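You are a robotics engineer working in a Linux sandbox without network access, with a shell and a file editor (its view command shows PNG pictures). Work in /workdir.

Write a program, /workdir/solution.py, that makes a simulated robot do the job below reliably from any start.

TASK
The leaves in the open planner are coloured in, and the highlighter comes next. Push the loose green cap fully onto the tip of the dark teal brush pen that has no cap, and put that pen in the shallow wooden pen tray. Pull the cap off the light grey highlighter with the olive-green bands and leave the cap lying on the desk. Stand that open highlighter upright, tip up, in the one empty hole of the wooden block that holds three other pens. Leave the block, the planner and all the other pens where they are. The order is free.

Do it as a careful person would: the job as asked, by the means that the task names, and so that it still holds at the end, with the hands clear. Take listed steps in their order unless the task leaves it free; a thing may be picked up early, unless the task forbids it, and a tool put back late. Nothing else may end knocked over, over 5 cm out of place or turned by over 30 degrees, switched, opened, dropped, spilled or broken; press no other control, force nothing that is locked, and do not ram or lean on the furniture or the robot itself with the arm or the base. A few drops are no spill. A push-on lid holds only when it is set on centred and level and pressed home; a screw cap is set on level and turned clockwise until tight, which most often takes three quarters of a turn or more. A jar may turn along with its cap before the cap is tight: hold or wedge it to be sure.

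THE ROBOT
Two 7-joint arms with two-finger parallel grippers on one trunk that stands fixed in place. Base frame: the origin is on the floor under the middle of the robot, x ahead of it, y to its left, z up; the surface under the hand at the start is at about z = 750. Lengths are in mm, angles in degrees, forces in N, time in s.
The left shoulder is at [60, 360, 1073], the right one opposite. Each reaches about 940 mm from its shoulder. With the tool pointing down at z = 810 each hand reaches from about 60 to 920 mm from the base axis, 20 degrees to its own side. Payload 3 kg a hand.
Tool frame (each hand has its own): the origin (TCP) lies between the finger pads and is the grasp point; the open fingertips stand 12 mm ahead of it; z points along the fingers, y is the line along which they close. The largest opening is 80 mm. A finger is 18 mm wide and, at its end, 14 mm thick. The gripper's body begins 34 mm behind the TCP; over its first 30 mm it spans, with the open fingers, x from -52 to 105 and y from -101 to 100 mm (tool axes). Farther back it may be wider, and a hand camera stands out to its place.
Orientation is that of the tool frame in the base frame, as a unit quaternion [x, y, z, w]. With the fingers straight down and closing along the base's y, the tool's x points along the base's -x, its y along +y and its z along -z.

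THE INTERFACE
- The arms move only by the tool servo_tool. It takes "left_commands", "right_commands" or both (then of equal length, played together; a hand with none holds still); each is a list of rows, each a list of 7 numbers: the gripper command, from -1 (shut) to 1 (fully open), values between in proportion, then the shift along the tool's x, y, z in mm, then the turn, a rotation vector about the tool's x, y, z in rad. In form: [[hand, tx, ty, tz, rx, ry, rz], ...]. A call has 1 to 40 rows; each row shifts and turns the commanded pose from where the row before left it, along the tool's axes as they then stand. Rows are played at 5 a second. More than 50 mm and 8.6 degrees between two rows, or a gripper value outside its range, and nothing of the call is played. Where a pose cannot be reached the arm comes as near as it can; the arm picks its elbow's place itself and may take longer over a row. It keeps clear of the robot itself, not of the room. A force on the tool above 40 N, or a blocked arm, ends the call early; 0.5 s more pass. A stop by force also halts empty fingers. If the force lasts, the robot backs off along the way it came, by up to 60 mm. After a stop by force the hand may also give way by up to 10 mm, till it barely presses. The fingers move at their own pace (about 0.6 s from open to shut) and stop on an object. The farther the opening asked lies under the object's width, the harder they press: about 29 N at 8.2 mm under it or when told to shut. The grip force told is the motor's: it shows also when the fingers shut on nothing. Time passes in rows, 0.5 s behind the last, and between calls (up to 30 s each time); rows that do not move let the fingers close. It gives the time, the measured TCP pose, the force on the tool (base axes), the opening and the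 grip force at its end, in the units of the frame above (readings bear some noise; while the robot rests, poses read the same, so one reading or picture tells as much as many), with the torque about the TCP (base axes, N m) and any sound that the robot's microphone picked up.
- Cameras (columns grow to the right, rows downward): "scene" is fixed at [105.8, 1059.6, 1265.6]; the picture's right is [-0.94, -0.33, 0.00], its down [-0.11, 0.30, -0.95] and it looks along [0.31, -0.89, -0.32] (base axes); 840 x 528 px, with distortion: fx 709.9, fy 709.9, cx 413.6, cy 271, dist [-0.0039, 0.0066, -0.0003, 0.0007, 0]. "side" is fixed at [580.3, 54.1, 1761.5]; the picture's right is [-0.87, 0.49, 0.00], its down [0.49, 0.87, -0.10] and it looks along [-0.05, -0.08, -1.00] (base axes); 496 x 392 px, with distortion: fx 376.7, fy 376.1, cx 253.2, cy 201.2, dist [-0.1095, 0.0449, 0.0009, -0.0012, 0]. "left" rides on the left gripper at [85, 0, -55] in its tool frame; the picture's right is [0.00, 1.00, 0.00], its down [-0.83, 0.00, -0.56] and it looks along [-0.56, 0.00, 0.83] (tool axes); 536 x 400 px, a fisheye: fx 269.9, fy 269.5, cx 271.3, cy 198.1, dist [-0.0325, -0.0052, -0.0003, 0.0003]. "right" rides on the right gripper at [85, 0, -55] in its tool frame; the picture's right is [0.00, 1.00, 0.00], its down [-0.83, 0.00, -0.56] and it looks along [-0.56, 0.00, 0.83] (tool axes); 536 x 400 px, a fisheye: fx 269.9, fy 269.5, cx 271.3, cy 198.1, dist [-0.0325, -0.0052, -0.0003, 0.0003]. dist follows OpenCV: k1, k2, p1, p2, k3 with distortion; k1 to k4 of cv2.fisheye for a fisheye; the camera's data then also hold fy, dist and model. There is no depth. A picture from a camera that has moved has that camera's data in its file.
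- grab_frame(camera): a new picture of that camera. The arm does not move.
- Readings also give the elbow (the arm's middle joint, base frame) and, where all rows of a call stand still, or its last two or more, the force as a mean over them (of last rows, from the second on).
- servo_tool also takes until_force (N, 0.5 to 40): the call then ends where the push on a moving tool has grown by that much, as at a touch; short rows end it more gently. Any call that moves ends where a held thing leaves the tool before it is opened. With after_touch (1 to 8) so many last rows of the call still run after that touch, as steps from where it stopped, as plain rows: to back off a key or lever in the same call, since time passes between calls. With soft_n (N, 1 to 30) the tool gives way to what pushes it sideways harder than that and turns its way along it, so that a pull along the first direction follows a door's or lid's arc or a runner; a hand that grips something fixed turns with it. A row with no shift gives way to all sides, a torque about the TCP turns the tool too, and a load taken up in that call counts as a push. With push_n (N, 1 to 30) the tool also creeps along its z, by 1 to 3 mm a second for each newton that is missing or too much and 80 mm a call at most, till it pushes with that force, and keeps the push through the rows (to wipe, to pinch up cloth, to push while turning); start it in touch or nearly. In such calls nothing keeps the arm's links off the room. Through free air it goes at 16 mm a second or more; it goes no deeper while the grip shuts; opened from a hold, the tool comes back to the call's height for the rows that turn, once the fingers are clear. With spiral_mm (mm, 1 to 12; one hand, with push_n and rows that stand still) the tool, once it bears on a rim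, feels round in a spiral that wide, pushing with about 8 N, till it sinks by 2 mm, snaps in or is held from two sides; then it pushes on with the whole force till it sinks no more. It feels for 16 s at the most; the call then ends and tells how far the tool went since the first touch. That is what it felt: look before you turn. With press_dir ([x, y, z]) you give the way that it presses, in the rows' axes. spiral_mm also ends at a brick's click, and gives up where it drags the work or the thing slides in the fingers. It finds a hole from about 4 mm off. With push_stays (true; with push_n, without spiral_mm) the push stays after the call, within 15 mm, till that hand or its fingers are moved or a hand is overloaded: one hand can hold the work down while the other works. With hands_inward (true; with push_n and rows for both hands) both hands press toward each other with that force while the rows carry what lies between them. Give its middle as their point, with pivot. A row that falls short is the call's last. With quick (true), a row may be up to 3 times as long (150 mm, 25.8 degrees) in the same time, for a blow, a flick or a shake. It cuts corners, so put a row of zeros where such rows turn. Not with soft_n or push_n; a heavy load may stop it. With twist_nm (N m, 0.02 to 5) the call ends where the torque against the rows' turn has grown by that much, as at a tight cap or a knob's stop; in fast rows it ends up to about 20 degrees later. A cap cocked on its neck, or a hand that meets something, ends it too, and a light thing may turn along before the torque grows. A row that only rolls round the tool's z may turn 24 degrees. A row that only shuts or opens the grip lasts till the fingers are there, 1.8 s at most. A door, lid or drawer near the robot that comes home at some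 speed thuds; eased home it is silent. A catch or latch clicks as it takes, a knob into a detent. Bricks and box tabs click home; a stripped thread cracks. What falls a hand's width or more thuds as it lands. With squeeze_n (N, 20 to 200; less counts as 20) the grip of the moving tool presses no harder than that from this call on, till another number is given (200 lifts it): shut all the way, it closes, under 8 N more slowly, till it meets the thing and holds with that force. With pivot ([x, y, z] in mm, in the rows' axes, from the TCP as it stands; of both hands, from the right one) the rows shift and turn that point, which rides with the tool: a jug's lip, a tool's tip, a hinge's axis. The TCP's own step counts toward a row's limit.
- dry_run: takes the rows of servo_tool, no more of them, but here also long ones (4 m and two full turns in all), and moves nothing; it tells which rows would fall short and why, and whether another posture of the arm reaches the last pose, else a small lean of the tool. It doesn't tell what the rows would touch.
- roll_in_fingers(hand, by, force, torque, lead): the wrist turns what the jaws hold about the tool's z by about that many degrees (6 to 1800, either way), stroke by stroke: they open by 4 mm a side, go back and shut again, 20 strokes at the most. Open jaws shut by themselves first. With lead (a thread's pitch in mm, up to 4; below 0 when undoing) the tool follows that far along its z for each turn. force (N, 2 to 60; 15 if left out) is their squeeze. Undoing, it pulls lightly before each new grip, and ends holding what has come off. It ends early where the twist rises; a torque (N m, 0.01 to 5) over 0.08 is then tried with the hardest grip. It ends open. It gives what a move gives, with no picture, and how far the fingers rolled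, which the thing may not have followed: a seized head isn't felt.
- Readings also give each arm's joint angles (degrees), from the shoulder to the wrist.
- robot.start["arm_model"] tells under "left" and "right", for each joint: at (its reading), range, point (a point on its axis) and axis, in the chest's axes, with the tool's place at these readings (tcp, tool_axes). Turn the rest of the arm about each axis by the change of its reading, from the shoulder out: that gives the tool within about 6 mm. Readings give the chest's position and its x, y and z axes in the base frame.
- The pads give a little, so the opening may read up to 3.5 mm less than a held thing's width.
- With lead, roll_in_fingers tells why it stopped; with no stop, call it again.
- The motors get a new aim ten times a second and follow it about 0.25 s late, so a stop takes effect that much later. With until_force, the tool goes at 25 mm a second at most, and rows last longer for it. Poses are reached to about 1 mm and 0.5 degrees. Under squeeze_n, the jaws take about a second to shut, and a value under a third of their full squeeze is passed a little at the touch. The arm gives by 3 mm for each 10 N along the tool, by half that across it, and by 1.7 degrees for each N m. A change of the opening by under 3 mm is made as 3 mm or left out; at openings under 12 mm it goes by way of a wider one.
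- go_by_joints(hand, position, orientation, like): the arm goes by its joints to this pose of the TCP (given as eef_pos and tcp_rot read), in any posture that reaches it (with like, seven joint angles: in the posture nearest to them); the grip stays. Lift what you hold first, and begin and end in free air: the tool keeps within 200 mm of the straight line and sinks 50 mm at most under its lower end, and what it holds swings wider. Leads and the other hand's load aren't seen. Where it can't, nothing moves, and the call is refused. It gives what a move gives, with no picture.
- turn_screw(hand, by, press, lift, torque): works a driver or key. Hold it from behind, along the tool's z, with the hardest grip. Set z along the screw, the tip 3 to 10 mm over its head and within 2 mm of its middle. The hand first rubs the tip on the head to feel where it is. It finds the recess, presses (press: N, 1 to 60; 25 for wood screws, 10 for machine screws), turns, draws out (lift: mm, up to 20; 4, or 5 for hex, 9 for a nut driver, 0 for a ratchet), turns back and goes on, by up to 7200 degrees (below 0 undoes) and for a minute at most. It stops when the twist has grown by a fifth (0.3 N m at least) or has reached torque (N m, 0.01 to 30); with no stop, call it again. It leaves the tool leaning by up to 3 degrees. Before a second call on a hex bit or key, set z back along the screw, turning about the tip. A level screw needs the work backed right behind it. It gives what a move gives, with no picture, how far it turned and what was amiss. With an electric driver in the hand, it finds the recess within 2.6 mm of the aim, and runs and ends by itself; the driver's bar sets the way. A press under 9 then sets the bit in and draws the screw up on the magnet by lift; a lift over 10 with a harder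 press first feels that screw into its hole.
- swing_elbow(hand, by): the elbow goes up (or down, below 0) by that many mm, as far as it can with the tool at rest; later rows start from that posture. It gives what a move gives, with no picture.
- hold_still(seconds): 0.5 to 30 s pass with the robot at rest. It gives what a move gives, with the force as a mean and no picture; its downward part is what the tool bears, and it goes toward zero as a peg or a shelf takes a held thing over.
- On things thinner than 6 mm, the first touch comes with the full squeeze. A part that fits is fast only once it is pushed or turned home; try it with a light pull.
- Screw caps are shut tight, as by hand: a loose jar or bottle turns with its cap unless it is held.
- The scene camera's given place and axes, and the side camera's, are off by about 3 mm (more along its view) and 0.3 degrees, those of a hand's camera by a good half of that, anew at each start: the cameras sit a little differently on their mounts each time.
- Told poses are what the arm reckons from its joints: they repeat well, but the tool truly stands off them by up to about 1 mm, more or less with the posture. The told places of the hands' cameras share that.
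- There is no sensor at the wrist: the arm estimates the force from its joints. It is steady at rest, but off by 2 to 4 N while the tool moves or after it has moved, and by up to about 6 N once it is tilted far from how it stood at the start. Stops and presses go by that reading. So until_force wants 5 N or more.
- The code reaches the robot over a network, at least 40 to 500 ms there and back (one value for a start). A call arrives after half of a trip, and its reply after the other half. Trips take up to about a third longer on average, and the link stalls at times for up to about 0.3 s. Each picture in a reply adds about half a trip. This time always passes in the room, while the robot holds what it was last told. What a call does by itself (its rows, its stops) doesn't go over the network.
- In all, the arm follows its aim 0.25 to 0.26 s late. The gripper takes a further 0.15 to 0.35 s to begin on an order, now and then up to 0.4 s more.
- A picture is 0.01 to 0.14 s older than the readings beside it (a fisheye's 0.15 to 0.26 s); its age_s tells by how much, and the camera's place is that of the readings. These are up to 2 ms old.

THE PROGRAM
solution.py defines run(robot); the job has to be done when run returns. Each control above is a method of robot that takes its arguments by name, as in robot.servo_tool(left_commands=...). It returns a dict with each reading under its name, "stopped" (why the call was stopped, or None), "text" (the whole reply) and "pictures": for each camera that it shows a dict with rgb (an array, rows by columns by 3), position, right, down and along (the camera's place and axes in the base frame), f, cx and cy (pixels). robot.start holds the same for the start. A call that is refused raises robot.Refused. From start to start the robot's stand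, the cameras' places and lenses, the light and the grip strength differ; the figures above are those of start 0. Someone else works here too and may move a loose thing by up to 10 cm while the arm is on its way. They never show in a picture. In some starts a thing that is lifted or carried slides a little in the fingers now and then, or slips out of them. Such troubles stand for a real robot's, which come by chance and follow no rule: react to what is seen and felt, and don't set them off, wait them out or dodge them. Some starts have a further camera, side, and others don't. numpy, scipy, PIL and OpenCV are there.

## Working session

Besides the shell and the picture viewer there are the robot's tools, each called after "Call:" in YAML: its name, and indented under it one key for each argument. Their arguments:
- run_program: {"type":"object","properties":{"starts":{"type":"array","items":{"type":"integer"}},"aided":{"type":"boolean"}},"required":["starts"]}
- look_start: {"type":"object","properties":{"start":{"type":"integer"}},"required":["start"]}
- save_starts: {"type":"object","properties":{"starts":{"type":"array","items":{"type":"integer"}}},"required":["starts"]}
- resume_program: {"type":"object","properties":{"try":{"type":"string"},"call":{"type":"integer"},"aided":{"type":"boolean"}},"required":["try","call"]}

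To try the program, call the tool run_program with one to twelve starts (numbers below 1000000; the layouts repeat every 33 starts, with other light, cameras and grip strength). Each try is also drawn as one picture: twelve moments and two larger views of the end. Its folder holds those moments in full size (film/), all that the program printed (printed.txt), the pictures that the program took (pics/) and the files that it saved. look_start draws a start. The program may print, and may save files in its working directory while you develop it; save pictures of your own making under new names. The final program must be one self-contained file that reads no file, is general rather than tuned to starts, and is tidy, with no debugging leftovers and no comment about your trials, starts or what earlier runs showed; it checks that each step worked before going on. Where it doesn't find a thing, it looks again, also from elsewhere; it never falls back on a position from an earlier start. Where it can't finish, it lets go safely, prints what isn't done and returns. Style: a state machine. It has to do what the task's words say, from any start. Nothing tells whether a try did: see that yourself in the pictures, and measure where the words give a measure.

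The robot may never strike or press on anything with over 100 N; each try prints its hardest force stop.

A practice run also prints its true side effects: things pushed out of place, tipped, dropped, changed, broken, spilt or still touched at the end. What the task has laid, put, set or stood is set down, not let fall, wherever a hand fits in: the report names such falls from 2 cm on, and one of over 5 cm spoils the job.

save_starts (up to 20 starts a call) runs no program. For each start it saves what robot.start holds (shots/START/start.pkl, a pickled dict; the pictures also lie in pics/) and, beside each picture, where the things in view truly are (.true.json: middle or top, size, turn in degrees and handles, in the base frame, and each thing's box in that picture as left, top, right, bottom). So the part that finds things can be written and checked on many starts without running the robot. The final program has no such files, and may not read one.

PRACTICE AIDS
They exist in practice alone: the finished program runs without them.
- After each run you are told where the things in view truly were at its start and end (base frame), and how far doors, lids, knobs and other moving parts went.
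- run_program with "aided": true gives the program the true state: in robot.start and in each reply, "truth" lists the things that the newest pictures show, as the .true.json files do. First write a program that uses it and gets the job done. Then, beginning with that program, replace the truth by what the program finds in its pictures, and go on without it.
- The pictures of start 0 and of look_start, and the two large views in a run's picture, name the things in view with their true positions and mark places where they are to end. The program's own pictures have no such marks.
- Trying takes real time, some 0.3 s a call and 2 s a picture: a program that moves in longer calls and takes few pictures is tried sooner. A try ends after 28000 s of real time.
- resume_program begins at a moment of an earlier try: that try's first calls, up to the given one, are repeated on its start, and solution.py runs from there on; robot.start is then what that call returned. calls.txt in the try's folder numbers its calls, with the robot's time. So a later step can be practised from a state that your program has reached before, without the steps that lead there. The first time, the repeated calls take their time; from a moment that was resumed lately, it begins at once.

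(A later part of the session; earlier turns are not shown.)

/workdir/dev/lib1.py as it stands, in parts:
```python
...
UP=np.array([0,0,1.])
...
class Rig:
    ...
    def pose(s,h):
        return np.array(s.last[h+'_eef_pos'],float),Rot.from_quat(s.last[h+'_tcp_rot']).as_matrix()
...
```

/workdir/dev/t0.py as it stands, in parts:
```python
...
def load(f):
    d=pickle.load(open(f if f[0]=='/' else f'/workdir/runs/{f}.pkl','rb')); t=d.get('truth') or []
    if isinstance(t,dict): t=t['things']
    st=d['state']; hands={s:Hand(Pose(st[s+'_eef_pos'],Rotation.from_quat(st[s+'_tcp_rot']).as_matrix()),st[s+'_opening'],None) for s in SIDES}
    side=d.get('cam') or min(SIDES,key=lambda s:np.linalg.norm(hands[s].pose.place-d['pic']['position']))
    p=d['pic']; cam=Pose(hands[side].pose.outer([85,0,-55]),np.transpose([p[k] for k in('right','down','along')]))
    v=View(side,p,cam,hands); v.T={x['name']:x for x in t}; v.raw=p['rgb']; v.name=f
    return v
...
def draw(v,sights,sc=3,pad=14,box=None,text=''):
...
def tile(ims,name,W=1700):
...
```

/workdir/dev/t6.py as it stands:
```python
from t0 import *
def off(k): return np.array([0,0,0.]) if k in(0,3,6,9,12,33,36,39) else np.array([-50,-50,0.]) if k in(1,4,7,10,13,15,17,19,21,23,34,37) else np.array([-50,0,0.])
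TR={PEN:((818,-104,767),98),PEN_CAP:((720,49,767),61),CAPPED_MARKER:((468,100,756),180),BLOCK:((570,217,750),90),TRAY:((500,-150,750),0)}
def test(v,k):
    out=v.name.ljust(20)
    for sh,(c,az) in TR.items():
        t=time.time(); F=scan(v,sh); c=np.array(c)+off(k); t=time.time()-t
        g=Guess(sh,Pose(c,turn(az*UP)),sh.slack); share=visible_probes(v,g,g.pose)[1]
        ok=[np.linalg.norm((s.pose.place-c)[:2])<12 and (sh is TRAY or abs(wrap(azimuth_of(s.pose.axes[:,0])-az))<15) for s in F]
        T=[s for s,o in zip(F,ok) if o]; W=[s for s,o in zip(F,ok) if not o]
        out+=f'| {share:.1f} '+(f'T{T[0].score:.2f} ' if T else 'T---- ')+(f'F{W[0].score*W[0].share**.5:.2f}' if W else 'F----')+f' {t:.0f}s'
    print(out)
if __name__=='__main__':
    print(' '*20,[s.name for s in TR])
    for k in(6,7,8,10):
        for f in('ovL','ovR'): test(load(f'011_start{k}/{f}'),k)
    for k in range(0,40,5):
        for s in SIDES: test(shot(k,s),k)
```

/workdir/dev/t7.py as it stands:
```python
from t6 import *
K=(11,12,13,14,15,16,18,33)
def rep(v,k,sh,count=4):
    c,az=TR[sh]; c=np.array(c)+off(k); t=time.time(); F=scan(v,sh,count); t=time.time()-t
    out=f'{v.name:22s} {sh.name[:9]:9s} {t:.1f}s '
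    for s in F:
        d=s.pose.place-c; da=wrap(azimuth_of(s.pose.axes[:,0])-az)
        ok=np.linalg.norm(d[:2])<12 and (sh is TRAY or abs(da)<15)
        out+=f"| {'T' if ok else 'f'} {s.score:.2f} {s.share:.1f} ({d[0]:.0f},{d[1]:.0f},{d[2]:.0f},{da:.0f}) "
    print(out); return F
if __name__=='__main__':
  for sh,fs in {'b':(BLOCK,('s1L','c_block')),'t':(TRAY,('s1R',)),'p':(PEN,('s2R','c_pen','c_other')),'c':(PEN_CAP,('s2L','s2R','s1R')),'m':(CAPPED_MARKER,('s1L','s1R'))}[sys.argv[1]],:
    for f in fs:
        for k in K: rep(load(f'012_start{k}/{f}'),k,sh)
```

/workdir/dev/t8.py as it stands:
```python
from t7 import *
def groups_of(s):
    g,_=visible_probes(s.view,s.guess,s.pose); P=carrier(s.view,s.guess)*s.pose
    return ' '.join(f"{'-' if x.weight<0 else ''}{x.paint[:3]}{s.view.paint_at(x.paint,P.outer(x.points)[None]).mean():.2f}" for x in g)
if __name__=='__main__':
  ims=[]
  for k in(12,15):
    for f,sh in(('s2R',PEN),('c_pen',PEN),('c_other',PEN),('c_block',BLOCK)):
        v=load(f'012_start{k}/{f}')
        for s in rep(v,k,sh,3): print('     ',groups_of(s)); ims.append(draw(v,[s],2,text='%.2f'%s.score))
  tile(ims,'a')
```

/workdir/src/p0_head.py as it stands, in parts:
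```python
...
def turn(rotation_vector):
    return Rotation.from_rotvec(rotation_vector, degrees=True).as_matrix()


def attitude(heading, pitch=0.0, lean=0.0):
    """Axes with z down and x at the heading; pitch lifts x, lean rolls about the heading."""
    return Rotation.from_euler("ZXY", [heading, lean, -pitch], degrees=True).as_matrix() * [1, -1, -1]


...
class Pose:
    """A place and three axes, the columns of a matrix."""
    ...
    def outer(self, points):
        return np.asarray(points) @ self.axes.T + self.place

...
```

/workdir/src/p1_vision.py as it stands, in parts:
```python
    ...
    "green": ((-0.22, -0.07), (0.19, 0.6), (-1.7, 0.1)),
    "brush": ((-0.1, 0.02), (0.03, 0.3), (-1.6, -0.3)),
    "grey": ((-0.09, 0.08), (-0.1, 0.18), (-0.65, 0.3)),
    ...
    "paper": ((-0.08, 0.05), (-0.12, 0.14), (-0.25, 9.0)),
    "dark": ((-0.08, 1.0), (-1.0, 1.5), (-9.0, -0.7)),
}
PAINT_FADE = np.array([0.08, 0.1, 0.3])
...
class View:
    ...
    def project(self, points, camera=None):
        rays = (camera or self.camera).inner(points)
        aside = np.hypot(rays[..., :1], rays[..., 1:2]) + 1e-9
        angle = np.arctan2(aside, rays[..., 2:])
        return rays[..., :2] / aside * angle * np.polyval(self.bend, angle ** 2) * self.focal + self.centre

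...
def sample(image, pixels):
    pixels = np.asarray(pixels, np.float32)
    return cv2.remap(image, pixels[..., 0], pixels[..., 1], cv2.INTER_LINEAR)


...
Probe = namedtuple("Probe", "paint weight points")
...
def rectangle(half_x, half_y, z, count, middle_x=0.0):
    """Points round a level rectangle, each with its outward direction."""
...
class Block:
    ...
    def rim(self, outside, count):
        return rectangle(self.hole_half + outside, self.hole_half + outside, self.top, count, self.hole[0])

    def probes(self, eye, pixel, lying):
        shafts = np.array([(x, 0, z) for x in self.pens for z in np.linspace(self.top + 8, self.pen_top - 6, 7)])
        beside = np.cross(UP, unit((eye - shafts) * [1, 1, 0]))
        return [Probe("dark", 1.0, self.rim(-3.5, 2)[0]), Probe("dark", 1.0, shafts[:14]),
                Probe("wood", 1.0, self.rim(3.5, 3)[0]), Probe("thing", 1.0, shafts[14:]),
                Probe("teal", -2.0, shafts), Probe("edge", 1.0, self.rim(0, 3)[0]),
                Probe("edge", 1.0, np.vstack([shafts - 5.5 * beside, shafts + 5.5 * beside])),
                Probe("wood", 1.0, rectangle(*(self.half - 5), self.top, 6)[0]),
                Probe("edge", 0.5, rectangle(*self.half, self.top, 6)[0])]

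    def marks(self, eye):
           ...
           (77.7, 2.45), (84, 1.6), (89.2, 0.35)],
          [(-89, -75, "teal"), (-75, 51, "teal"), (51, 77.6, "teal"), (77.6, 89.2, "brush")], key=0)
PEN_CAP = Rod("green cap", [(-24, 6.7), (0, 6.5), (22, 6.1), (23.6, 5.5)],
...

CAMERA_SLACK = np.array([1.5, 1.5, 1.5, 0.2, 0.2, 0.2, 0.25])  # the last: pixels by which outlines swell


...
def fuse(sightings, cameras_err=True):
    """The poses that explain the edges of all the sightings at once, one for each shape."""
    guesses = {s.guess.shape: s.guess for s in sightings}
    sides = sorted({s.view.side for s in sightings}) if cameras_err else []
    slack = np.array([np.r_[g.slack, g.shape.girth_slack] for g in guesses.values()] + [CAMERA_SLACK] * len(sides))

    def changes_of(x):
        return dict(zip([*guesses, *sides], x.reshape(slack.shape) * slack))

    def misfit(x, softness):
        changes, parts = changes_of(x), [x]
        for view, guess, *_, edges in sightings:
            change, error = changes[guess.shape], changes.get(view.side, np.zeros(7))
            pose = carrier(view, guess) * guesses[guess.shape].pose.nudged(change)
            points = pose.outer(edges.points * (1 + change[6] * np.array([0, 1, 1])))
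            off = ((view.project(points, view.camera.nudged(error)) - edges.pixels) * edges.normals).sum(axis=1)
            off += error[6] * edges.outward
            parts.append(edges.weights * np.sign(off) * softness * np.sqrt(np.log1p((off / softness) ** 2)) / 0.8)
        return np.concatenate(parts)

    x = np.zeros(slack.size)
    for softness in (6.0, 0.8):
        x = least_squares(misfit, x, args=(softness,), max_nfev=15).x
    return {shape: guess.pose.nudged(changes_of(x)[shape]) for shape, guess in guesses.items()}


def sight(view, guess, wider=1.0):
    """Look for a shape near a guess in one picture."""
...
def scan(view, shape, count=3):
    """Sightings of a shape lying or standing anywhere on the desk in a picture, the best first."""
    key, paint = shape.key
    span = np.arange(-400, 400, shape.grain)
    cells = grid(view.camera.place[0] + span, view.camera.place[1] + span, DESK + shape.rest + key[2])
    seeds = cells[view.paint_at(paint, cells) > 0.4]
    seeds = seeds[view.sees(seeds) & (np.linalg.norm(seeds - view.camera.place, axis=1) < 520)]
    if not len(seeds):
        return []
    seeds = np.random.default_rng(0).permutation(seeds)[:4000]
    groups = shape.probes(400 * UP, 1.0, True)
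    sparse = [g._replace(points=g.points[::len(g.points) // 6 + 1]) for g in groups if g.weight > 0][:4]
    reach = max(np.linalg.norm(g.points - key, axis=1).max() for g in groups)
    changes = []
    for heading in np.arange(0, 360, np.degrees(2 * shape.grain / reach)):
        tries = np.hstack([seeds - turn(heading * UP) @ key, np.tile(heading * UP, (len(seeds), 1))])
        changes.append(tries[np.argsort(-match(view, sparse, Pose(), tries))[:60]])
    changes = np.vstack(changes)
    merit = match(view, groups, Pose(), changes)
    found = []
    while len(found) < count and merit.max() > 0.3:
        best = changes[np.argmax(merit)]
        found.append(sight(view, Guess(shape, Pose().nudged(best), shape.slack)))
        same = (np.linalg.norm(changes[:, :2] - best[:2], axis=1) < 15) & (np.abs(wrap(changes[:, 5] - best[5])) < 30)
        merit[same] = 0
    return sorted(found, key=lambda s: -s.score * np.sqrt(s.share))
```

```bash
cd /workdir/dev && cat > t9.py <<'E'
from t8 import *
def tone_of(v):
    logs=np.log(v.rgb+4); tone=np.dstack([-np.diff(logs,axis=2),logs.mean(axis=2)]); glare=v.rgb[...,0]>247
    desk=(np.abs(tone[...,:2]-DESK_TINT)<(0.17,0.25)).all(axis=2)&(tone[...,2]>4)&~glare
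    tone-=np.median(tone[desk],axis=0)-np.r_[DESK_TINT,0]; return tone.astype(np.float32)
if __name__=='__main__':
  ims=[]
  for k in(11,12,14,18):
    for f in('s2R','c_pen'):
        v=load(f'012_start{k}/{f}'); c,az=TR[PEN]; s=sight(v,Guess(PEN,Pose(np.array(c)+off(k),attitude(az,8)),LIE)); T=tone_of(v)
        st=np.array([-95,-91,-87,70,75,79,82,85,88]); t=sample(T,v.project(s.pose.outer(st[:,None]*np.array([1.,0,0])))[None])[0]
        print(k,f,' '.join(f'{a}:({x[0]:.2f},{x[1]:.2f},{x[2]:.1f})' for a,x in zip(st,t)))
    for f in('s1L','c_block'):
        v=load(f'012_start{k}/{f}'); c,az=TR[BLOCK]; s=sight(v,Guess(BLOCK,Pose(np.array(c)+off(k),turn(az*UP)),BLOCK.slack)); T=tone_of(v)
        print('   ',f,'%.2f'%s.score,groups_of(s)); t=sample(T,v.project(s.pose.outer(BLOCK.rim(4,1)[0]))[None])[0]; print('      rim',' '.join(f'({x[0]:.2f},{x[1]:.2f},{x[2]:.1f})' for x in t))
        t=sample(T,v.project(s.pose.outer(np.array([(x,0,z) for x in BLOCK.pens for z in(75,105,135)]+[BLOCK.hole])))[None])[0]; print('      pens',' '.join(f'({x[0]:.2f},{x[1]:.2f},{x[2]:.1f})' for x in t))
        im=draw(v,[s],4,pad=30); ims.append(im)
  tile(ims,'a')
E
python3 t9.py
```

```text
11 s2R -95:(0.27,0.53,-0.2) -91:(0.18,0.36,-0.3) -87:(-0.28,-0.02,-0.7) 70:(-0.29,-0.08,-0.3) 75:(-0.27,-0.08,-0.3) 79:(-0.18,-0.04,-0.3) 82:(-0.05,0.02,-0.4) 85:(-0.02,0.02,-0.2) 88:(-0.02,-0.01,0.0)
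11 c_pen -95:(0.22,0.43,-0.2) -91:(-0.10,0.09,-0.6) -87:(-0.43,-0.09,-0.7) 70:(-0.34,-0.11,-0.2) 75:(-0.33,-0.10,-0.2) 79:(-0.11,0.07,-0.4) 82:(-0.06,0.08,-0.5) 85:(-0.05,0.03,-0.3) 88:(-0.02,-0.04,0.1)
    s1L 0.72 dar0.98 dar0.61 woo0.29 thi0.82 -tea0.00 edg0.96 edg0.90 woo0.52 edg0.64
      rim (0.14,0.23,0.1) (-0.07,-0.04,0.1) (0.15,0.27,0.2) (0.11,0.23,0.3)
      pens (0.18,0.27,-0.6) (0.14,0.19,-0.6) (-0.01,-0.01,-0.5) (0.22,0.33,-0.7) (0.15,0.21,-0.6) (-0.01,-0.01,-0.3) (0.22,0.15,-0.3) (0.09,0.19,-0.6) (-0.08,-0.05,0.1) (0.36,0.68,-1.5)
    c_block 0.86 dar1.00 dar0.99 woo0.81 thi0.88 -tea0.01 edg0.98 edg0.90 woo0.71 edg0.38
      rim (0.17,0.32,-0.1) (0.15,0.29,0.1) (0.16,0.29,0.0) (0.13,0.25,0.1)
      pens (0.19,0.33,-1.4) (0.14,0.23,-1.2) (-0.02,-0.04,-0.8) (0.32,0.41,-1.1) (0.14,0.21,-1.1) (-0.01,-0.03,-0.8) (0.23,0.12,-0.2) (0.03,0.11,-0.6) (-0.13,-0.07,-0.2) (0.27,0.54,-1.6)
12 s2R -95:(0.24,0.52,-0.1) -91:(0.16,0.37,-0.3) -87:(-0.26,0.00,-0.7) 70:(-0.28,-0.09,-0.2) 75:(-0.25,-0.09,-0.2) 79:(-0.18,-0.05,-0.3) 82:(-0.06,0.02,-0.3) 85:(-0.02,0.00,-0.1) 88:(-0.01,-0.02,0.2)
12 c_pen -95:(0.21,0.43,-0.3) -91:(-0.11,0.09,-0.7) -87:(-0.43,-0.07,-0.7) 70:(-0.35,-0.10,-0.2) 75:(-0.34,-0.10,-0.2) 79:(-0.17,0.02,-0.4) 82:(-0.07,0.08,-0.4) 85:(-0.05,0.04,-0.3) 88:(-0.03,-0.02,0.1)
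    s1L 0.78 dar1.00 dar0.79 woo0.39 thi0.84 -tea0.00 edg0.98 edg0.96 woo0.54 edg0.61
      rim (0.14,0.25,0.2) (0.12,0.26,0.3) (0.14,0.26,0.2) (0.10,0.22,0.3)
      pens (0.20,0.33,-1.1) (0.16,0.24,-0.8) (0.00,-0.02,-0.5) (0.30,0.36,-0.9) (0.15,0.22,-0.9) (-0.01,-0.01,-0.4) (0.22,0.12,-0.2) (0.05,0.12,-0.6) (-0.08,-0.04,0.1) (0.30,0.54,-1.3)
    c_block 0.85 dar1.00 dar0.91 woo0.84 thi0.83 -tea0.01 edg0.98 edg0.90 woo0.73 edg0.42
      rim (0.17,0.32,-0.1) (0.15,0.29,0.1) (0.16,0.29,0.1) (0.14,0.26,0.1)
      pens (0.21,0.31,-1.4) (0.16,0.24,-1.1) (-0.01,-0.02,-0.8) (0.32,0.39,-1.1) (0.14,0.23,-1.0) (-0.01,-0.03,-0.8) (0.22,0.11,-0.2) (0.04,0.12,-0.5) (-0.13,-0.05,-0.2) (0.29,0.53,-1.6)
14 s2R -95:(0.27,0.50,-0.2) -91:(0.16,0.31,-0.4) -87:(-0.27,-0.01,-0.7) 70:(-0.30,-0.09,-0.3) 75:(-0.27,-0.07,-0.3) 79:(-0.16,-0.05,-0.3) 82:(-0.05,-0.00,-0.2) 85:(-0.01,-0.01,-0.1) 88:(-0.01,-0.03,0.2)
14 c_pen -95:(0.21,0.43,-0.2) -91:(-0.09,0.09,-0.5) -87:(-0.41,-0.09,-0.7) 70:(-0.35,-0.10,-0.2) 75:(-0.32,-0.10,-0.2) 79:(-0.08,0.05,-0.4) 82:(-0.04,0.05,-0.3) 85:(-0.03,-0.00,-0.1) 88:(-0.02,-0.05,0.3)
    s1L 0.68 dar0.94 dar0.48 woo0.23 thi0.72 -tea0.00 edg0.95 edg0.90 woo0.51 edg0.69
      rim (0.13,0.21,0.1) (-0.08,-0.06,0.1) (0.15,0.25,0.2) (0.10,0.22,0.3)
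      pens (0.18,0.29,-0.6) (0.14,0.21,-0.4) (-0.01,-0.05,-0.5) (0.20,0.30,-0.7) (0.14,0.25,-0.5) (-0.02,-0.05,-0.4) (0.20,0.12,-0.1) (0.06,0.14,-0.4) (-0.09,-0.07,0.1) (0.28,0.70,-1.5)
    c_block 0.84 dar1.00 dar0.99 woo0.73 thi0.80 -tea0.00 edg0.98 edg0.82 woo0.72 edg0.47
      rim (0.16,0.31,0.0) (0.15,0.28,0.1) (0.16,0.28,0.1) (0.13,0.24,0.2)
      pens (0.17,0.30,-1.2) (0.15,0.23,-0.9) (0.04,0.04,-0.9) (0.30,0.34,-1.0) (0.16,0.21,-0.8) (0.00,0.00,-0.8) (0.23,0.11,-0.1) (0.04,0.12,-0.5) (-0.11,-0.07,-0.2) (0.23,0.51,-1.5)
18 s2R -95:(0.27,0.53,-0.3) -91:(0.14,0.34,-0.3) -87:(-0.37,-0.06,-0.7) 70:(-0.34,-0.08,-0.3) 75:(-0.32,-0.08,-0.3) 79:(-0.20,-0.04,-0.4) 82:(-0.08,0.04,-0.5) 85:(-0.04,0.02,-0.3) 88:(-0.03,-0.01,-0.0)
18 c_pen -95:(0.23,0.45,-0.3) -91:(-0.15,0.07,-0.6) -87:(-0.48,-0.07,-0.7) 70:(-0.34,-0.09,-0.1) 75:(-0.13,0.06,-0.4) 79:(-0.06,0.08,-0.4) 82:(-0.06,0.03,-0.3) 85:(-0.03,-0.02,0.2) 88:(-0.02,-0.01,0.7)
    s1L 0.72 dar0.95 dar0.52 woo0.42 thi0.74 -tea0.00 edg0.95 edg0.91 woo0.59 edg0.69
      rim (0.13,0.23,0.1) (-0.08,-0.02,0.1) (0.15,0.28,0.2) (0.13,0.25,0.3)
      pens (0.14,0.19,-0.6) (0.10,0.11,-0.6) (-0.01,-0.03,-0.5) (0.19,0.25,-0.7) (0.15,0.25,-0.5) (-0.02,-0.00,-0.3) (0.20,0.08,-0.2) (0.02,0.09,-0.5) (-0.09,-0.03,0.1) (0.30,0.64,-1.5)
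    c_block 0.88 dar1.00 dar1.00 woo0.90 thi0.81 -tea0.00 edg0.99 edg0.86 woo0.81 edg0.43
      rim (0.18,0.33,-0.1) (0.16,0.33,0.1) (0.18,0.31,0.1) (0.14,0.26,0.1)
      pens (0.15,0.27,-1.3) (0.15,0.15,-0.9) (0.07,0.05,-1.0) (0.29,0.32,-1.0) (0.13,0.21,-0.8) (0.01,-0.01,-0.8) (0.20,0.06,-0.2) (0.02,0.09,-0.5) (-0.13,-0.06,-0.2) (0.25,0.54,-1.6)
```

View /workdir/view/a.png

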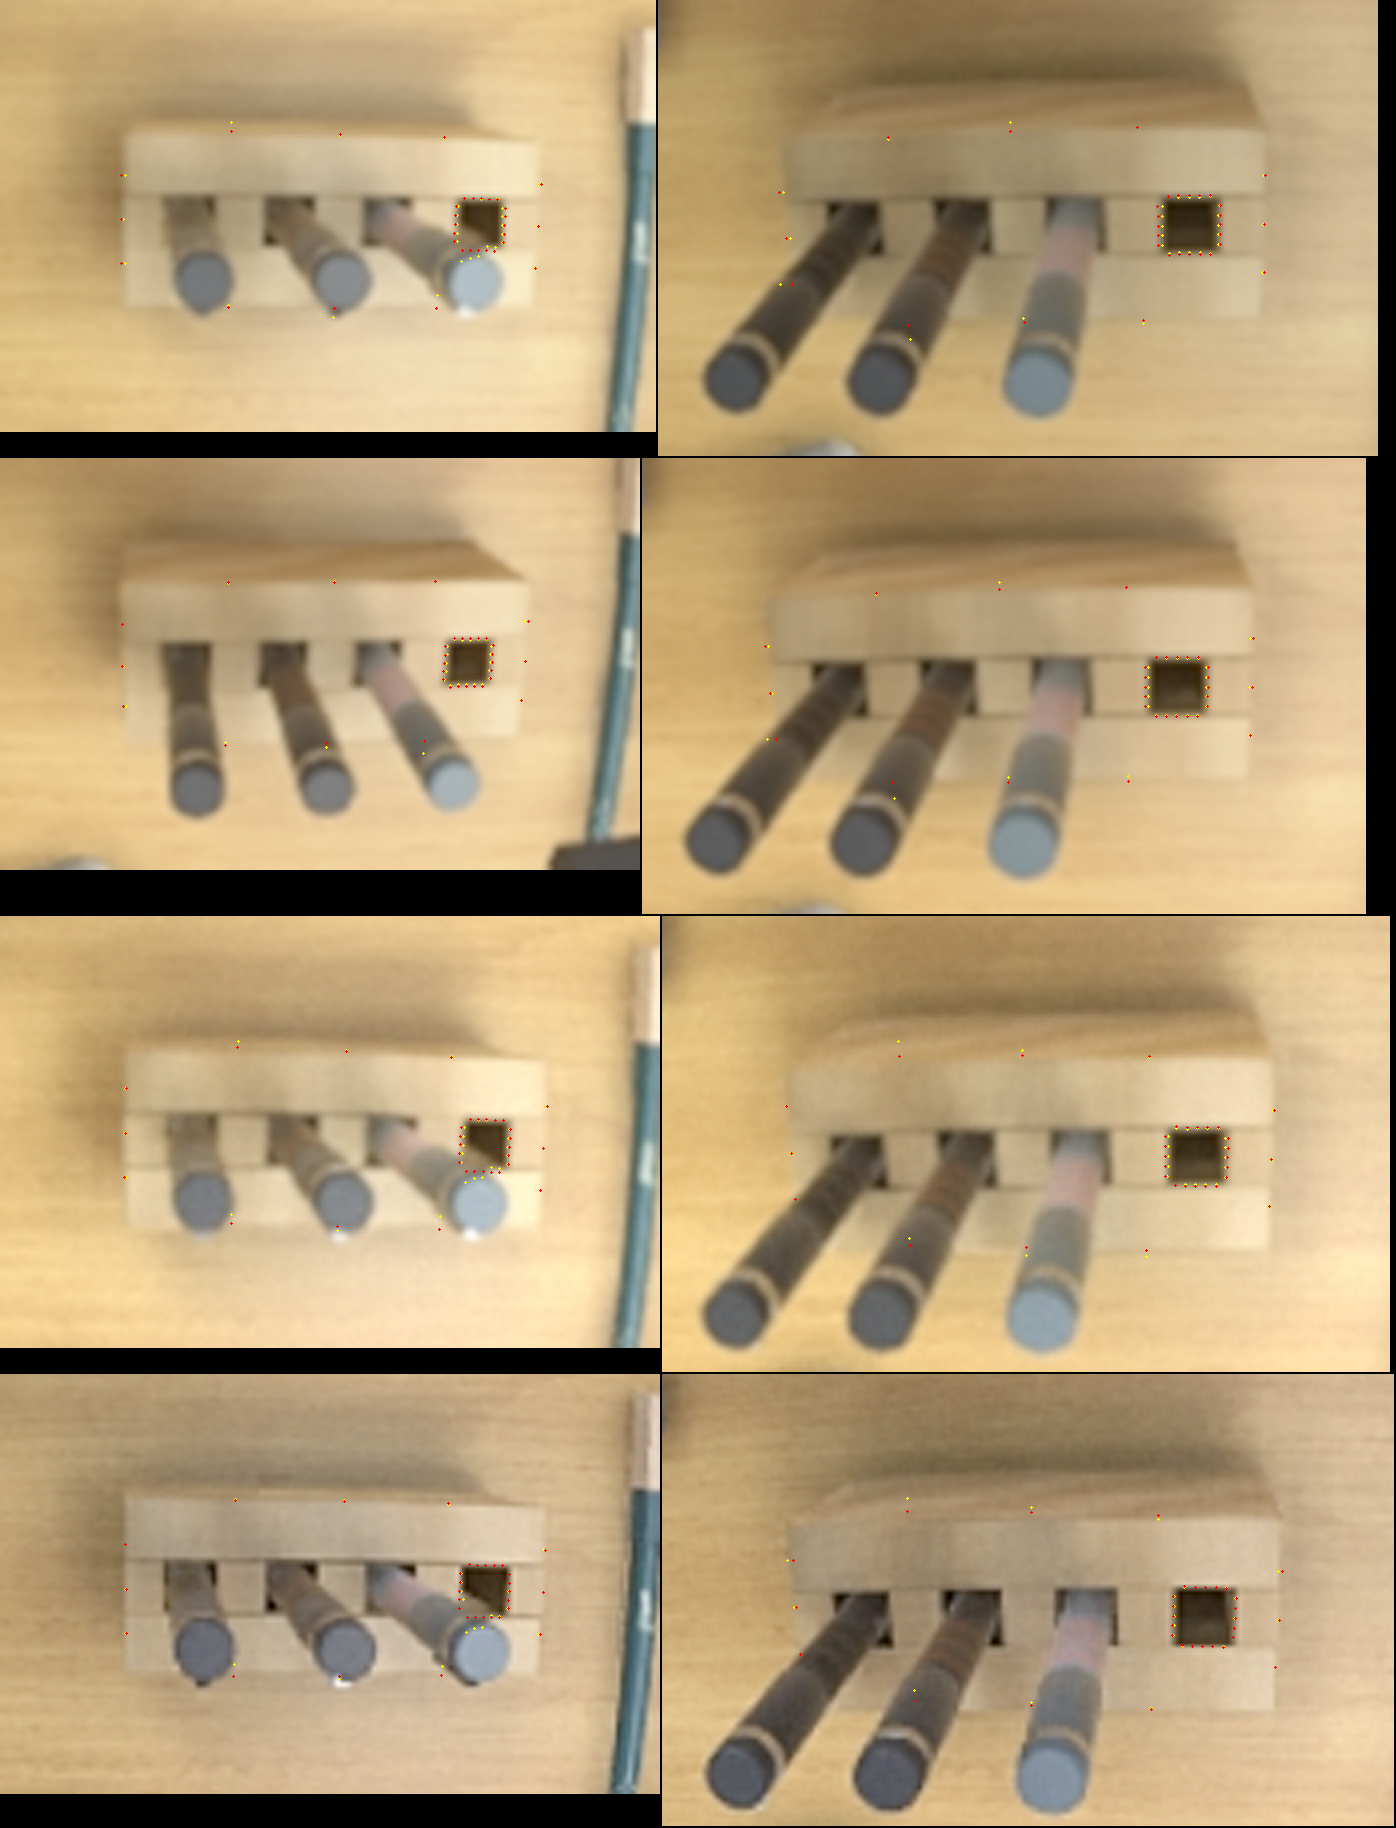

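```bash
cd /workdir && python3 - <<'E'
p='src/p1_vision.py'; s=open(p).read()
s=s.replace('''    "brush": ((-0.1, 0.02), (0.03, 0.3), (-1.6, -0.3)),''','''    "brush": ((-0.1, 0.03), (0.0, 0.3), (-1.6, -0.15)),''')
s=s.replace('''    "dark": ((-0.08, 1.0), (-1.0, 1.5), (-9.0, -0.7)),
''','''    "pale": ((0.1, 0.19), (0.21, 0.34), (-0.3, 0.6)),
    "dark": ((-0.04, 1.0), (-1.0, 1.5), (-9.0, -0.55)),
''')
s=s.replace('''                Probe("wood", 1.0, self.rim(3.5, 3)[0]), Probe("thing", 1.0, shafts[14:]),
''','''                Probe("pale", 2.0, self.rim(4.0, 3)[0]), Probe("thing", 1.0, shafts[14:]),
''')
s=s.replace('''                Probe("wood", 1.0, rectangle(*(self.half - 5), self.top, 6)[0]),
                Probe("edge", 0.5, rectangle(*self.half, self.top, 6)[0])]
''','''                Probe("pale", 2.0, rectangle(*(self.half - 5), self.top, 6)[0]),
                Probe("wood", 1.0, rectangle(*(self.half + 12), self.top, 6)[0])]
''')
s=s.replace("(51, 77.6, \"teal\"), (77.6, 89.2, \"brush\")]","(51, 77.6, \"teal\"), (77.6, 87, \"brush\")]")
s=s.replace('''    sides = sorted({s.view.side for s in sightings}) if cameras_err else []
    slack = np.array([np.r_[g.slack, g.shape.girth_slack] for g in guesses.values()] + [CAMERA_SLACK] * len(sides))
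''','''    sides = sorted({s.view.side for s in sightings})
    slack = np.array([np.r_[g.slack, g.shape.girth_slack] for g in guesses.values()]
                     + [np.r_[CAMERA_SLACK * cameras_err, SWELL_SLACK]] * len(sides))
''')
s=s.replace("changes.get(view.side, np.zeros(7))","changes[view.side]")
s=s.replace('''CAMERA_SLACK = np.array([1.5, 1.5, 1.5, 0.2, 0.2, 0.2, 0.25])  # the last: pixels by which outlines swell
''','''CAMERA_SLACK = np.array([1.5, 1.5, 1.5, 0.2, 0.2, 0.2])
SWELL_SLACK = 0.25  # pixels by which blur makes outlines swell or shrink
''')
s=s.replace("    return sorted(found, key=lambda s: -s.score * np.sqrt(s.share))","    return sorted((s for s in found if s.share > 0.7), key=lambda s: -s.score)")
open(p,'w').write(s)
E
cd dev; (python3 t7.py b > /tmp/b.txt & python3 t7.py p >/tmp/p.txt; wait); cat /tmp/b.txt /tmp/p.txt | cut -c10-140 | grep -v 'start1[46]'; (python3 t7.py c > /tmp/b.txt & (python3 t7.py m; python3 t7.py t) >/tmp/p.txt; wait); cat /tmp/b.txt /tmp/p.txt | cut -c10-110
```

```text
11/s1L        wooden bl 2.8s | T 0.86 1.0 (1,-1,-1,-0) | f 0.77 1.0 (1,-0,-0,180) | f 0.75 1.0 (1,26,-1,179) | f 0.73 1.0 (15,22,0,
12/s1L        wooden bl 2.9s | T 0.93 1.0 (-1,0,-0,-0) | f 0.82 1.0 (10,2,-0,16) | f 0.79 1.0 (-2,1,-0,-179) | f 0.76 1.0 (-1,26,0,
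13/s1L        wooden bl 2.5s | T 0.88 1.0 (-2,1,-0,-2) | f 0.74 1.0 (-1,1,-0,-179) | f 0.73 1.0 (34,58,-0,117) | f 0.73 1.0 (38,41,
14/s1L        wooden bl 2.8s | T 0.83 1.0 (-1,-0,-0,-1) | f 0.75 1.0 (-1,-0,-0,180) | f 0.75 1.0 (-1,26,0,180) | f 0.72 1.0 (14,24,
15/s1L        wooden bl 2.7s | T 0.89 1.0 (-2,-1,-0,-2) | f 0.75 1.0 (-0,-0,-0,179) | f 0.74 1.0 (1,77,-0,178) | f 0.73 1.0 (-2,26,
16/s1L        wooden bl 3.2s | T 0.86 1.0 (-1,0,-0,-2) | f 0.79 1.0 (0,0,-0,180) | f 0.75 1.0 (-0,26,-0,-179) | f 0.73 1.0 (14,24,0
18/s1L        wooden bl 2.7s | T 0.85 1.0 (1,2,0,1) | f 0.79 1.0 (0,1,-0,180) | f 0.73 1.0 (0,28,0,179) | f 0.73 1.0 (17,23,0,155) 
33/s1L        wooden bl 3.2s | T 0.92 1.0 (0,1,-0,1) | f 0.78 1.0 (-0,1,-0,180) | f 0.77 1.0 (-21,7,-0,-33) | f 0.77 1.0 (-34,20,-0
11/c_block    wooden bl 2.5s | T 0.91 1.0 (1,0,-0,1) | f 0.76 1.0 (-13,3,-0,-19) | f 0.74 1.0 (-0,0,0,-180) | f 0.72 1.0 (-26,10,-0
12/c_block    wooden bl 2.7s | T 0.90 1.0 (-2,1,-0,-1) | f 0.74 1.0 (-22,7,-0,-34) | f 0.74 1.0 (-1,1,-0,-180) | f 0.72 1.0 (13,3,-
13/c_block    wooden bl 2.5s | T 0.90 1.0 (-0,1,-0,0) | f 0.77 1.0 (-1,1,-0,-179) | f 0.74 1.0 (-13,3,-0,-19) | f 0.71 1.0 (-2,27,-
14/c_block    wooden bl 2.3s | T 0.90 1.0 (-2,-0,-0,-1) | f 0.76 1.0 (-2,-0,0,-179) | f 0.73 1.0 (11,2,-0,17) | f 0.72 1.0 (-12,77,
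15/c_block    wooden bl 2.4s | T 0.91 1.0 (1,-1,-1,0) | f 0.76 1.0 (-10,1,-0,-16) | f 0.76 1.0 (0,0,-0,180) | f 0.72 1.0 (-5,26,-0,
16/c_block    wooden bl 2.3s | T 0.91 1.0 (0,0,-0,0) | f 0.77 1.0 (0,-0,-0,-180) | f 0.74 1.0 (14,3,-1,21) | f 0.73 1.0 (-21,7,-0,-
18/c_block    wooden bl 2.3s | T 0.91 1.0 (-1,1,-0,-2) | f 0.75 1.0 (-0,1,0,-179) | T 0.73 1.0 (8,2,-0,12) | f 0.72 1.0 (-18,6,0,-2
33/c_block    wooden bl 2.9s | T 0.91 1.0 (1,1,-0,0) | f 0.76 1.0 (0,1,-0,-179) | f 0.75 1.0 (-22,7,-0,-35) | f 0.71 1.0 (-10,78,1,
11/s2R        brush pen 2.0s | T 0.94 1.0 (0,1,-1,-3) | f 0.83 1.0 (2,-10,-3,177) | f 0.77 1.0 (1,2,-4,176) | f 0.62 1.0 (-52,-106,
12/s2R        brush pen 2.5s | T 0.92 1.0 (-1,-1,-3,-5) | T 0.92 1.0 (-1,-2,-4,-3) | f 0.84 1.0 (1,-6,-6,175) | f 0.64 1.0 (-57,-11
13/s2R        brush pen 2.0s | T 0.94 1.0 (1,4,-4,-2) | T 0.94 1.0 (1,5,-5,-3) | f 0.79 1.0 (4,0,-10,178) | f 0.58 1.0 (-52,-102,-0
14/s2R        brush pen 2.0s | T 0.91 1.0 (1,2,-3,-3) | T 0.91 1.0 (1,2,-4,-2) | f 0.81 1.0 (3,-9,-6,177) | f 0.56 1.0 (-51,-106,-1
15/s2R        brush pen 2.2s | T 0.95 1.0 (1,3,-1,-3) | T 0.95 1.0 (1,4,-1,-3) | f 0.84 1.0 (3,-8,-3,176) | f 0.59 1.0 (-52,-104,2,
16/s2R        brush pen 2.2s | T 0.94 1.0 (2,3,-0,-3) | T 0.94 1.0 (3,2,-2,-2) | f 0.76 1.0 (5,2,-5,177) | f 0.62 1.0 (-50,-105,4,-
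18/s2R        brush pen 2.2s | T 0.96 1.0 (-1,-0,3,-3) | T 0.96 1.0 (-0,-1,2,-2) | f 0.77 1.0 (1,-1,-1,177) | f 0.61 1.0 (-54,-112,
33/s2R        brush pen 2.3s | T 0.89 1.0 (0,1,-5,-5) | f 0.79 1.0 (4,-2,-10,175) | f 0.60 1.0 (-54,-109,-3,-34) | f 0.56 1.0 (-57,
11/c_pen      brush pen 2.1s | T 0.96 1.0 (-1,2,-7,-0) | T 0.96 1.0 (-1,2,-7,-0) | f 0.83 1.0 (1,-10,-11,180) | f 0.75 1.0 (-2,3,0,
12/c_pen      brush pen 2.2s | T 0.97 1.0 (-1,0,-11,-1) | f 0.85 1.0 (0,-11,-11,178) 
13/c_pen      brush pen 2.1s | T 0.97 1.0 (1,4,-5,-0) | T 0.97 1.0 (1,4,-6,-0) | f 0.83 1.0 (3,-8,-9,180) | f 0.79 1.0 (1,1,-2,179)
14/c_pen      brush pen 2.0s | T 0.93 1.0 (1,0,-7,-0) | T 0.93 1.0 (1,0,-8,-0) | f 0.84 1.0 (3,-12,-11,180) | f 0.77 1.0 (1,-2,-3,1
15/c_pen      brush pen 2.1s | T 0.97 1.0 (-0,3,-2,-0) | T 0.91 1.0 (-1,8,-2,-1) | f 0.84 1.0 (1,-8,-6,180) | f 0.61 1.0 (-49,-103,
16/c_pen      brush pen 2.2s | T 0.95 1.0 (2,-0,-7,-0) | f 0.85 1.0 (4,-12,-10,180) | f 0.79 1.0 (2,-3,-3,179) | f 0.55 1.0 (-46,-1
18/c_pen      brush pen 2.3s | T 0.90 1.0 (-2,6,-1,-1) | T 0.90 1.0 (-2,6,-0,-1) | f 0.84 1.0 (0,-9,-7,179) | f 0.55 1.0 (-50,-105,
33/c_pen      brush pen 2.2s | T 0.95 1.0 (1,-0,-13,-1) | f 0.78 1.0 (-1,-2,-5,177) 
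11/c_other    brush pen 2.0s | f 0.73 1.0 (-216,434,-4,82) | f 0.71 1.0 (-215,482,-4,81) | f 0.68 1.0 (-216,434,-5,-98) | f 0.66 1.
12/c_other    brush pen 2.0s | f 0.71 1.0 (-186,485,-16,-97) | f 0.69 1.0 (-218,434,-4,82) | f 0.69 1.0 (-217,483,-3,82) | f 0.64 1
13/c_other    brush pen 2.0s | f 0.70 1.0 (-217,483,-4,82) | f 0.70 1.0 (-218,435,-3,82) | f 0.65 1.0 (-218,435,-4,-98) | f 0.63 1.
14/c_other    brush pen 1.8s | f 0.73 1.0 (-188,484,-16,-97) | f 0.71 1.0 (-218,482,-4,81) | f 0.71 1.0 (-219,433,-4,82) | f 0.65 1
15/c_other    brush pen 1.9s | f 0.74 1.0 (-214,482,-6,82) | f 0.74 1.0 (-215,434,-5,82) | f 0.70 1.0 (-215,434,3,-98) | f 0.68 1.0
16/c_other    brush pen 2.0s | f 0.76 1.0 (-187,484,-11,-96) | f 0.75 1.0 (-216,482,-3,82) | f 0.75 1.0 (-217,434,-3,82) | f 0.66 1
18/c_other    brush pen 2.1s | f 0.76 1.0 (-188,485,-11,-97) | f 0.76 1.0 (-218,484,-2,81) | f 0.74 1.0 (-219,435,-2,82) | f 0.69 1
33/c_other    brush pen 2.0s | f 0.76 1.0 (-186,485,-14,-96) | f 0.75 1.0 (-216,483,-3,82) | f 0.74 1.0 (-217,435,-3,82) | f 0.69 1
11/s2L        green cap 1.0s | T 0.97 1.0 (1,-2,-7,0) | f 0.47 1.0 (1,-3,-6,179) | f 0.45 0.9 (-142,-
12/s2L        green cap 1.0s | T 0.96 1.0 (0,-3,-7,0) | f 0.46 1.0 (0,-3,-6,180) | f 0.30 1.0 (7,14,-
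13/s2L        green cap 0.9s | T 0.94 1.0 (1,-2,-6,0) | f 0.73 0.8 (-147,-91,-8,-60) | f 0.66 0.9 (-1
14/s2L        green cap 0.9s | T 0.97 1.0 (-1,-3,-5,-1) | f 0.63 0.9 (-157,-100,-7,-10) | f 0.61 0.7 
15/s2L        green cap 0.9s | T 0.96 1.0 (2,-2,-7,-0) | f 0.79 1.0 (-145,-91,-9,-57) | f 0.71 0.9 (-
16/s2L        green cap 0.9s | T 0.98 1.0 (0,-2,-5,-0) | f 0.48 1.0 (-0,-2,-4,179) | f 0.25 1.0 (-128
18/s2L        green cap 0.9s | T 0.98 1.0 (-0,-1,-3,-0) | f 0.48 1.0 (-0,-2,-4,179) | f 0.15 1.0 (-12
33/s2L        green cap 0.9s | T 0.97 1.0 (2,-1,-5,-1) | f 0.47 1.0 (2,-2,-6,180) | f 0.47 1.0 (2,-1,
11/s2R        green cap 1.1s | T 0.93 1.0 (0,-0,-2,2) | T 0.92 1.0 (1,3,-7,-0) | f 0.48 1.0 (6,13,-3,
12/s2R        green cap 1.0s | T 0.74 1.0 (-1,-1,-6,-0) | f 0.36 1.0 (-138,-96,-10,-103) | f 0.34 1.0
13/s2R        green cap 1.0s | T 0.97 1.0 (-0,5,-6,-0) | f 0.44 1.0 (6,16,-3,-161) | f 0.40 1.0 (8,18
14/s2R        green cap 0.9s | T 0.88 1.0 (0,4,-7,0) | T 0.87 1.0 (0,0,-2,3) | f 0.45 1.0 (6,15,-5,-1
15/s2R        green cap 1.0s | T 0.97 1.0 (-0,5,-4,-1) | f 0.48 1.0 (1,12,-14,175) | f 0.44 1.0 (6,18
16/s2R        green cap 0.9s | T 0.91 1.0 (3,5,-7,-0) | f 0.48 1.0 (8,14,-5,-162) | f 0.43 0.8 (-124,
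18/s2R        green cap 1.0s | T 0.95 1.0 (1,5,-5,-1) | T 0.71 1.0 (3,4,-4,11) | f 0.48 1.0 (8,16,-3,
33/s2R        green cap 1.0s | f 0.36 1.0 (-135,-96,-10,-103) | f 0.36 1.0 (107,-218,-4,9) | f 0.33 1
11/s1R        green cap 0.8s | f 0.37 1.0 (104,-217,-8,-162) | f 0.24 1.0 (-146,-92,1,-72) 
12/s1R        green cap 0.7s | f 0.31 1.0 (16,-327,-5,-25) | f 0.29 1.0 (-155,-102,3,-62) | f 0.23 1.
13/s1R        green cap 1.0s | f 0.39 1.0 (109,-212,-6,5) | f 0.34 1.0 (104,-212,-6,-165) | f 0.33 1.
14/s1R        green cap 0.9s | f 0.38 0.9 (9,16,-7,-175) | f 0.35 0.9 (10,17,-8,162) | f 0.05 1.0 (-1
15/s1R        green cap 1.0s | f 0.42 1.0 (113,-217,-6,4) | f 0.41 1.0 (112,-193,-3,-116) | f 0.38 1.
16/s1R        green cap 0.8s | f 0.43 1.0 (112,-206,-5,-4) | f 0.20 1.0 (-143,-90,-1,-69) 
18/s1R        green cap 0.8s | f 0.31 1.0 (-145,-93,2,-73) 
33/s1R        green cap 0.3s | f 0.37 1.0 (-160,-97,-8,-61) 
11/s1L        highlight 1.7s | T 0.87 1.0 (0,-0,-1,0) | f 0.59 1.0 (-42,0,2,-179) | f 0.34 1.0 (65,-1
12/s1L        highlight 2.0s | T 0.89 1.0 (-1,0,-2,0) | f 0.59 1.0 (-45,-0,-2,-179) | f 0.28 1.0 (77,
13/s1L        highlight 2.1s | T 0.84 1.0 (-0,1,-1,0) | f 0.57 1.0 (-43,1,0,-178) | f 0.45 1.0 (243,7
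14/s1L        highlight 2.0s | T 0.86 1.0 (-2,-1,0,-0) | f 0.61 1.0 (-46,-1,0,-179) | f 0.36 1.0 (63,
15/s1L        highlight 1.9s | T 0.90 1.0 (-0,0,-3,1) | f 0.63 1.0 (-43,2,0,-179) | f 0.32 1.0 (-7,-1
16/s1L        highlight 1.9s | T 0.90 1.0 (-1,-1,-2,0) | f 0.58 1.0 (-45,-0,-2,-179) | f 0.57 1.0 (-3
18/s1L        highlight 1.6s | T 0.85 1.0 (-2,1,-1,1) | f 0.50 1.0 (-44,1,1,-178) | f 0.31 1.0 (293,8
33/s1L        highlight 2.2s | T 0.91 1.0 (-1,0,-2,1) | f 0.62 1.0 (-45,-0,-2,-179) | f 0.60 1.0 (-35
11/s1R        highlight 1.8s | T 0.78 1.0 (-0,-2,4,-4) | f 0.43 1.0 (-44,-2,3,-178) | f 0.42 1.0 (-34
12/s1R        highlight 1.9s | T 0.80 1.0 (-3,-4,0,-1) | f 0.41 1.0 (-46,-8,5,-178) | f 0.38 1.0 (-37
13/s1R        highlight 1.4s | T 0.84 1.0 (-2,4,1,-4) | T 0.67 1.0 (-7,-6,16,-7) | f 0.52 1.0 (-44,2,
14/s1R        highlight 1.6s | T 0.72 1.0 (-0,-3,7,-2) | f 0.40 1.0 (-44,-1,4,-179) | f 0.38 1.0 (-34
15/s1R        highlight 1.8s | T 0.86 1.0 (-1,3,3,-3) | f 0.62 1.0 (-36,3,0,178) | f 0.51 1.0 (-45,4,
16/s1R        highlight 1.5s | T 0.78 1.0 (2,-2,4,-5) | f 0.47 1.0 (-31,-4,7,-179) | f 0.43 1.0 (-41,
18/s1R        highlight 1.9s | T 0.82 1.0 (-0,0,6,-5) | f 0.45 1.0 (-5,-11,13,-19) | f 0.39 1.0 (-44,
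33/s1R        highlight 2.0s | T 0.73 1.0 (-0,-6,3,-3) | f 0.40 1.0 (-44,-7,5,-179) | f 0.36 1.0 (-35
11/s1R        pen tray  5.8s | T 0.79 1.0 (-1,-2,-0,0) | T 0.78 1.0 (-1,-1,-1,180) | T 0.78 1.0 (-1,-
12/s1R        pen tray  5.9s | T 0.81 1.0 (-2,-5,-2,-0) | T 0.81 1.0 (-2,-5,-2,180) | T 0.81 1.0 (-2,
13/s1R        pen tray  6.0s | T 0.79 1.0 (-1,2,1,-0) | T 0.78 1.0 (-1,2,0,180) | T 0.78 1.0 (-1,2,0,
14/s1R        pen tray  5.9s | T 0.79 1.0 (4,-0,-0,-0) | T 0.79 1.0 (4,-0,-0,-180) | T 0.72 1.0 (-0,-
15/s1R        pen tray  5.9s | T 0.82 1.0 (1,-2,-2,180) | T 0.82 1.0 (1,-2,-2,-0) | T 0.81 1.0 (1,-2,
16/s1R        pen tray  6.3s | T 0.76 1.0 (2,-0,-1,180) | T 0.76 1.0 (2,-0,-1,-0) | T 0.76 1.0 (2,-0,
18/s1R        pen tray  5.9s | T 0.78 1.0 (-0,-3,-2,180) | T 0.77 1.0 (-0,-3,-3,-0) | T 0.77 1.0 (-0,
33/s1R        pen tray  6.1s | T 0.82 1.0 (-1,-3,-4,-0) | T 0.82 1.0 (-1,-3,-4,180) | f 0.63 1.0 (21,
```

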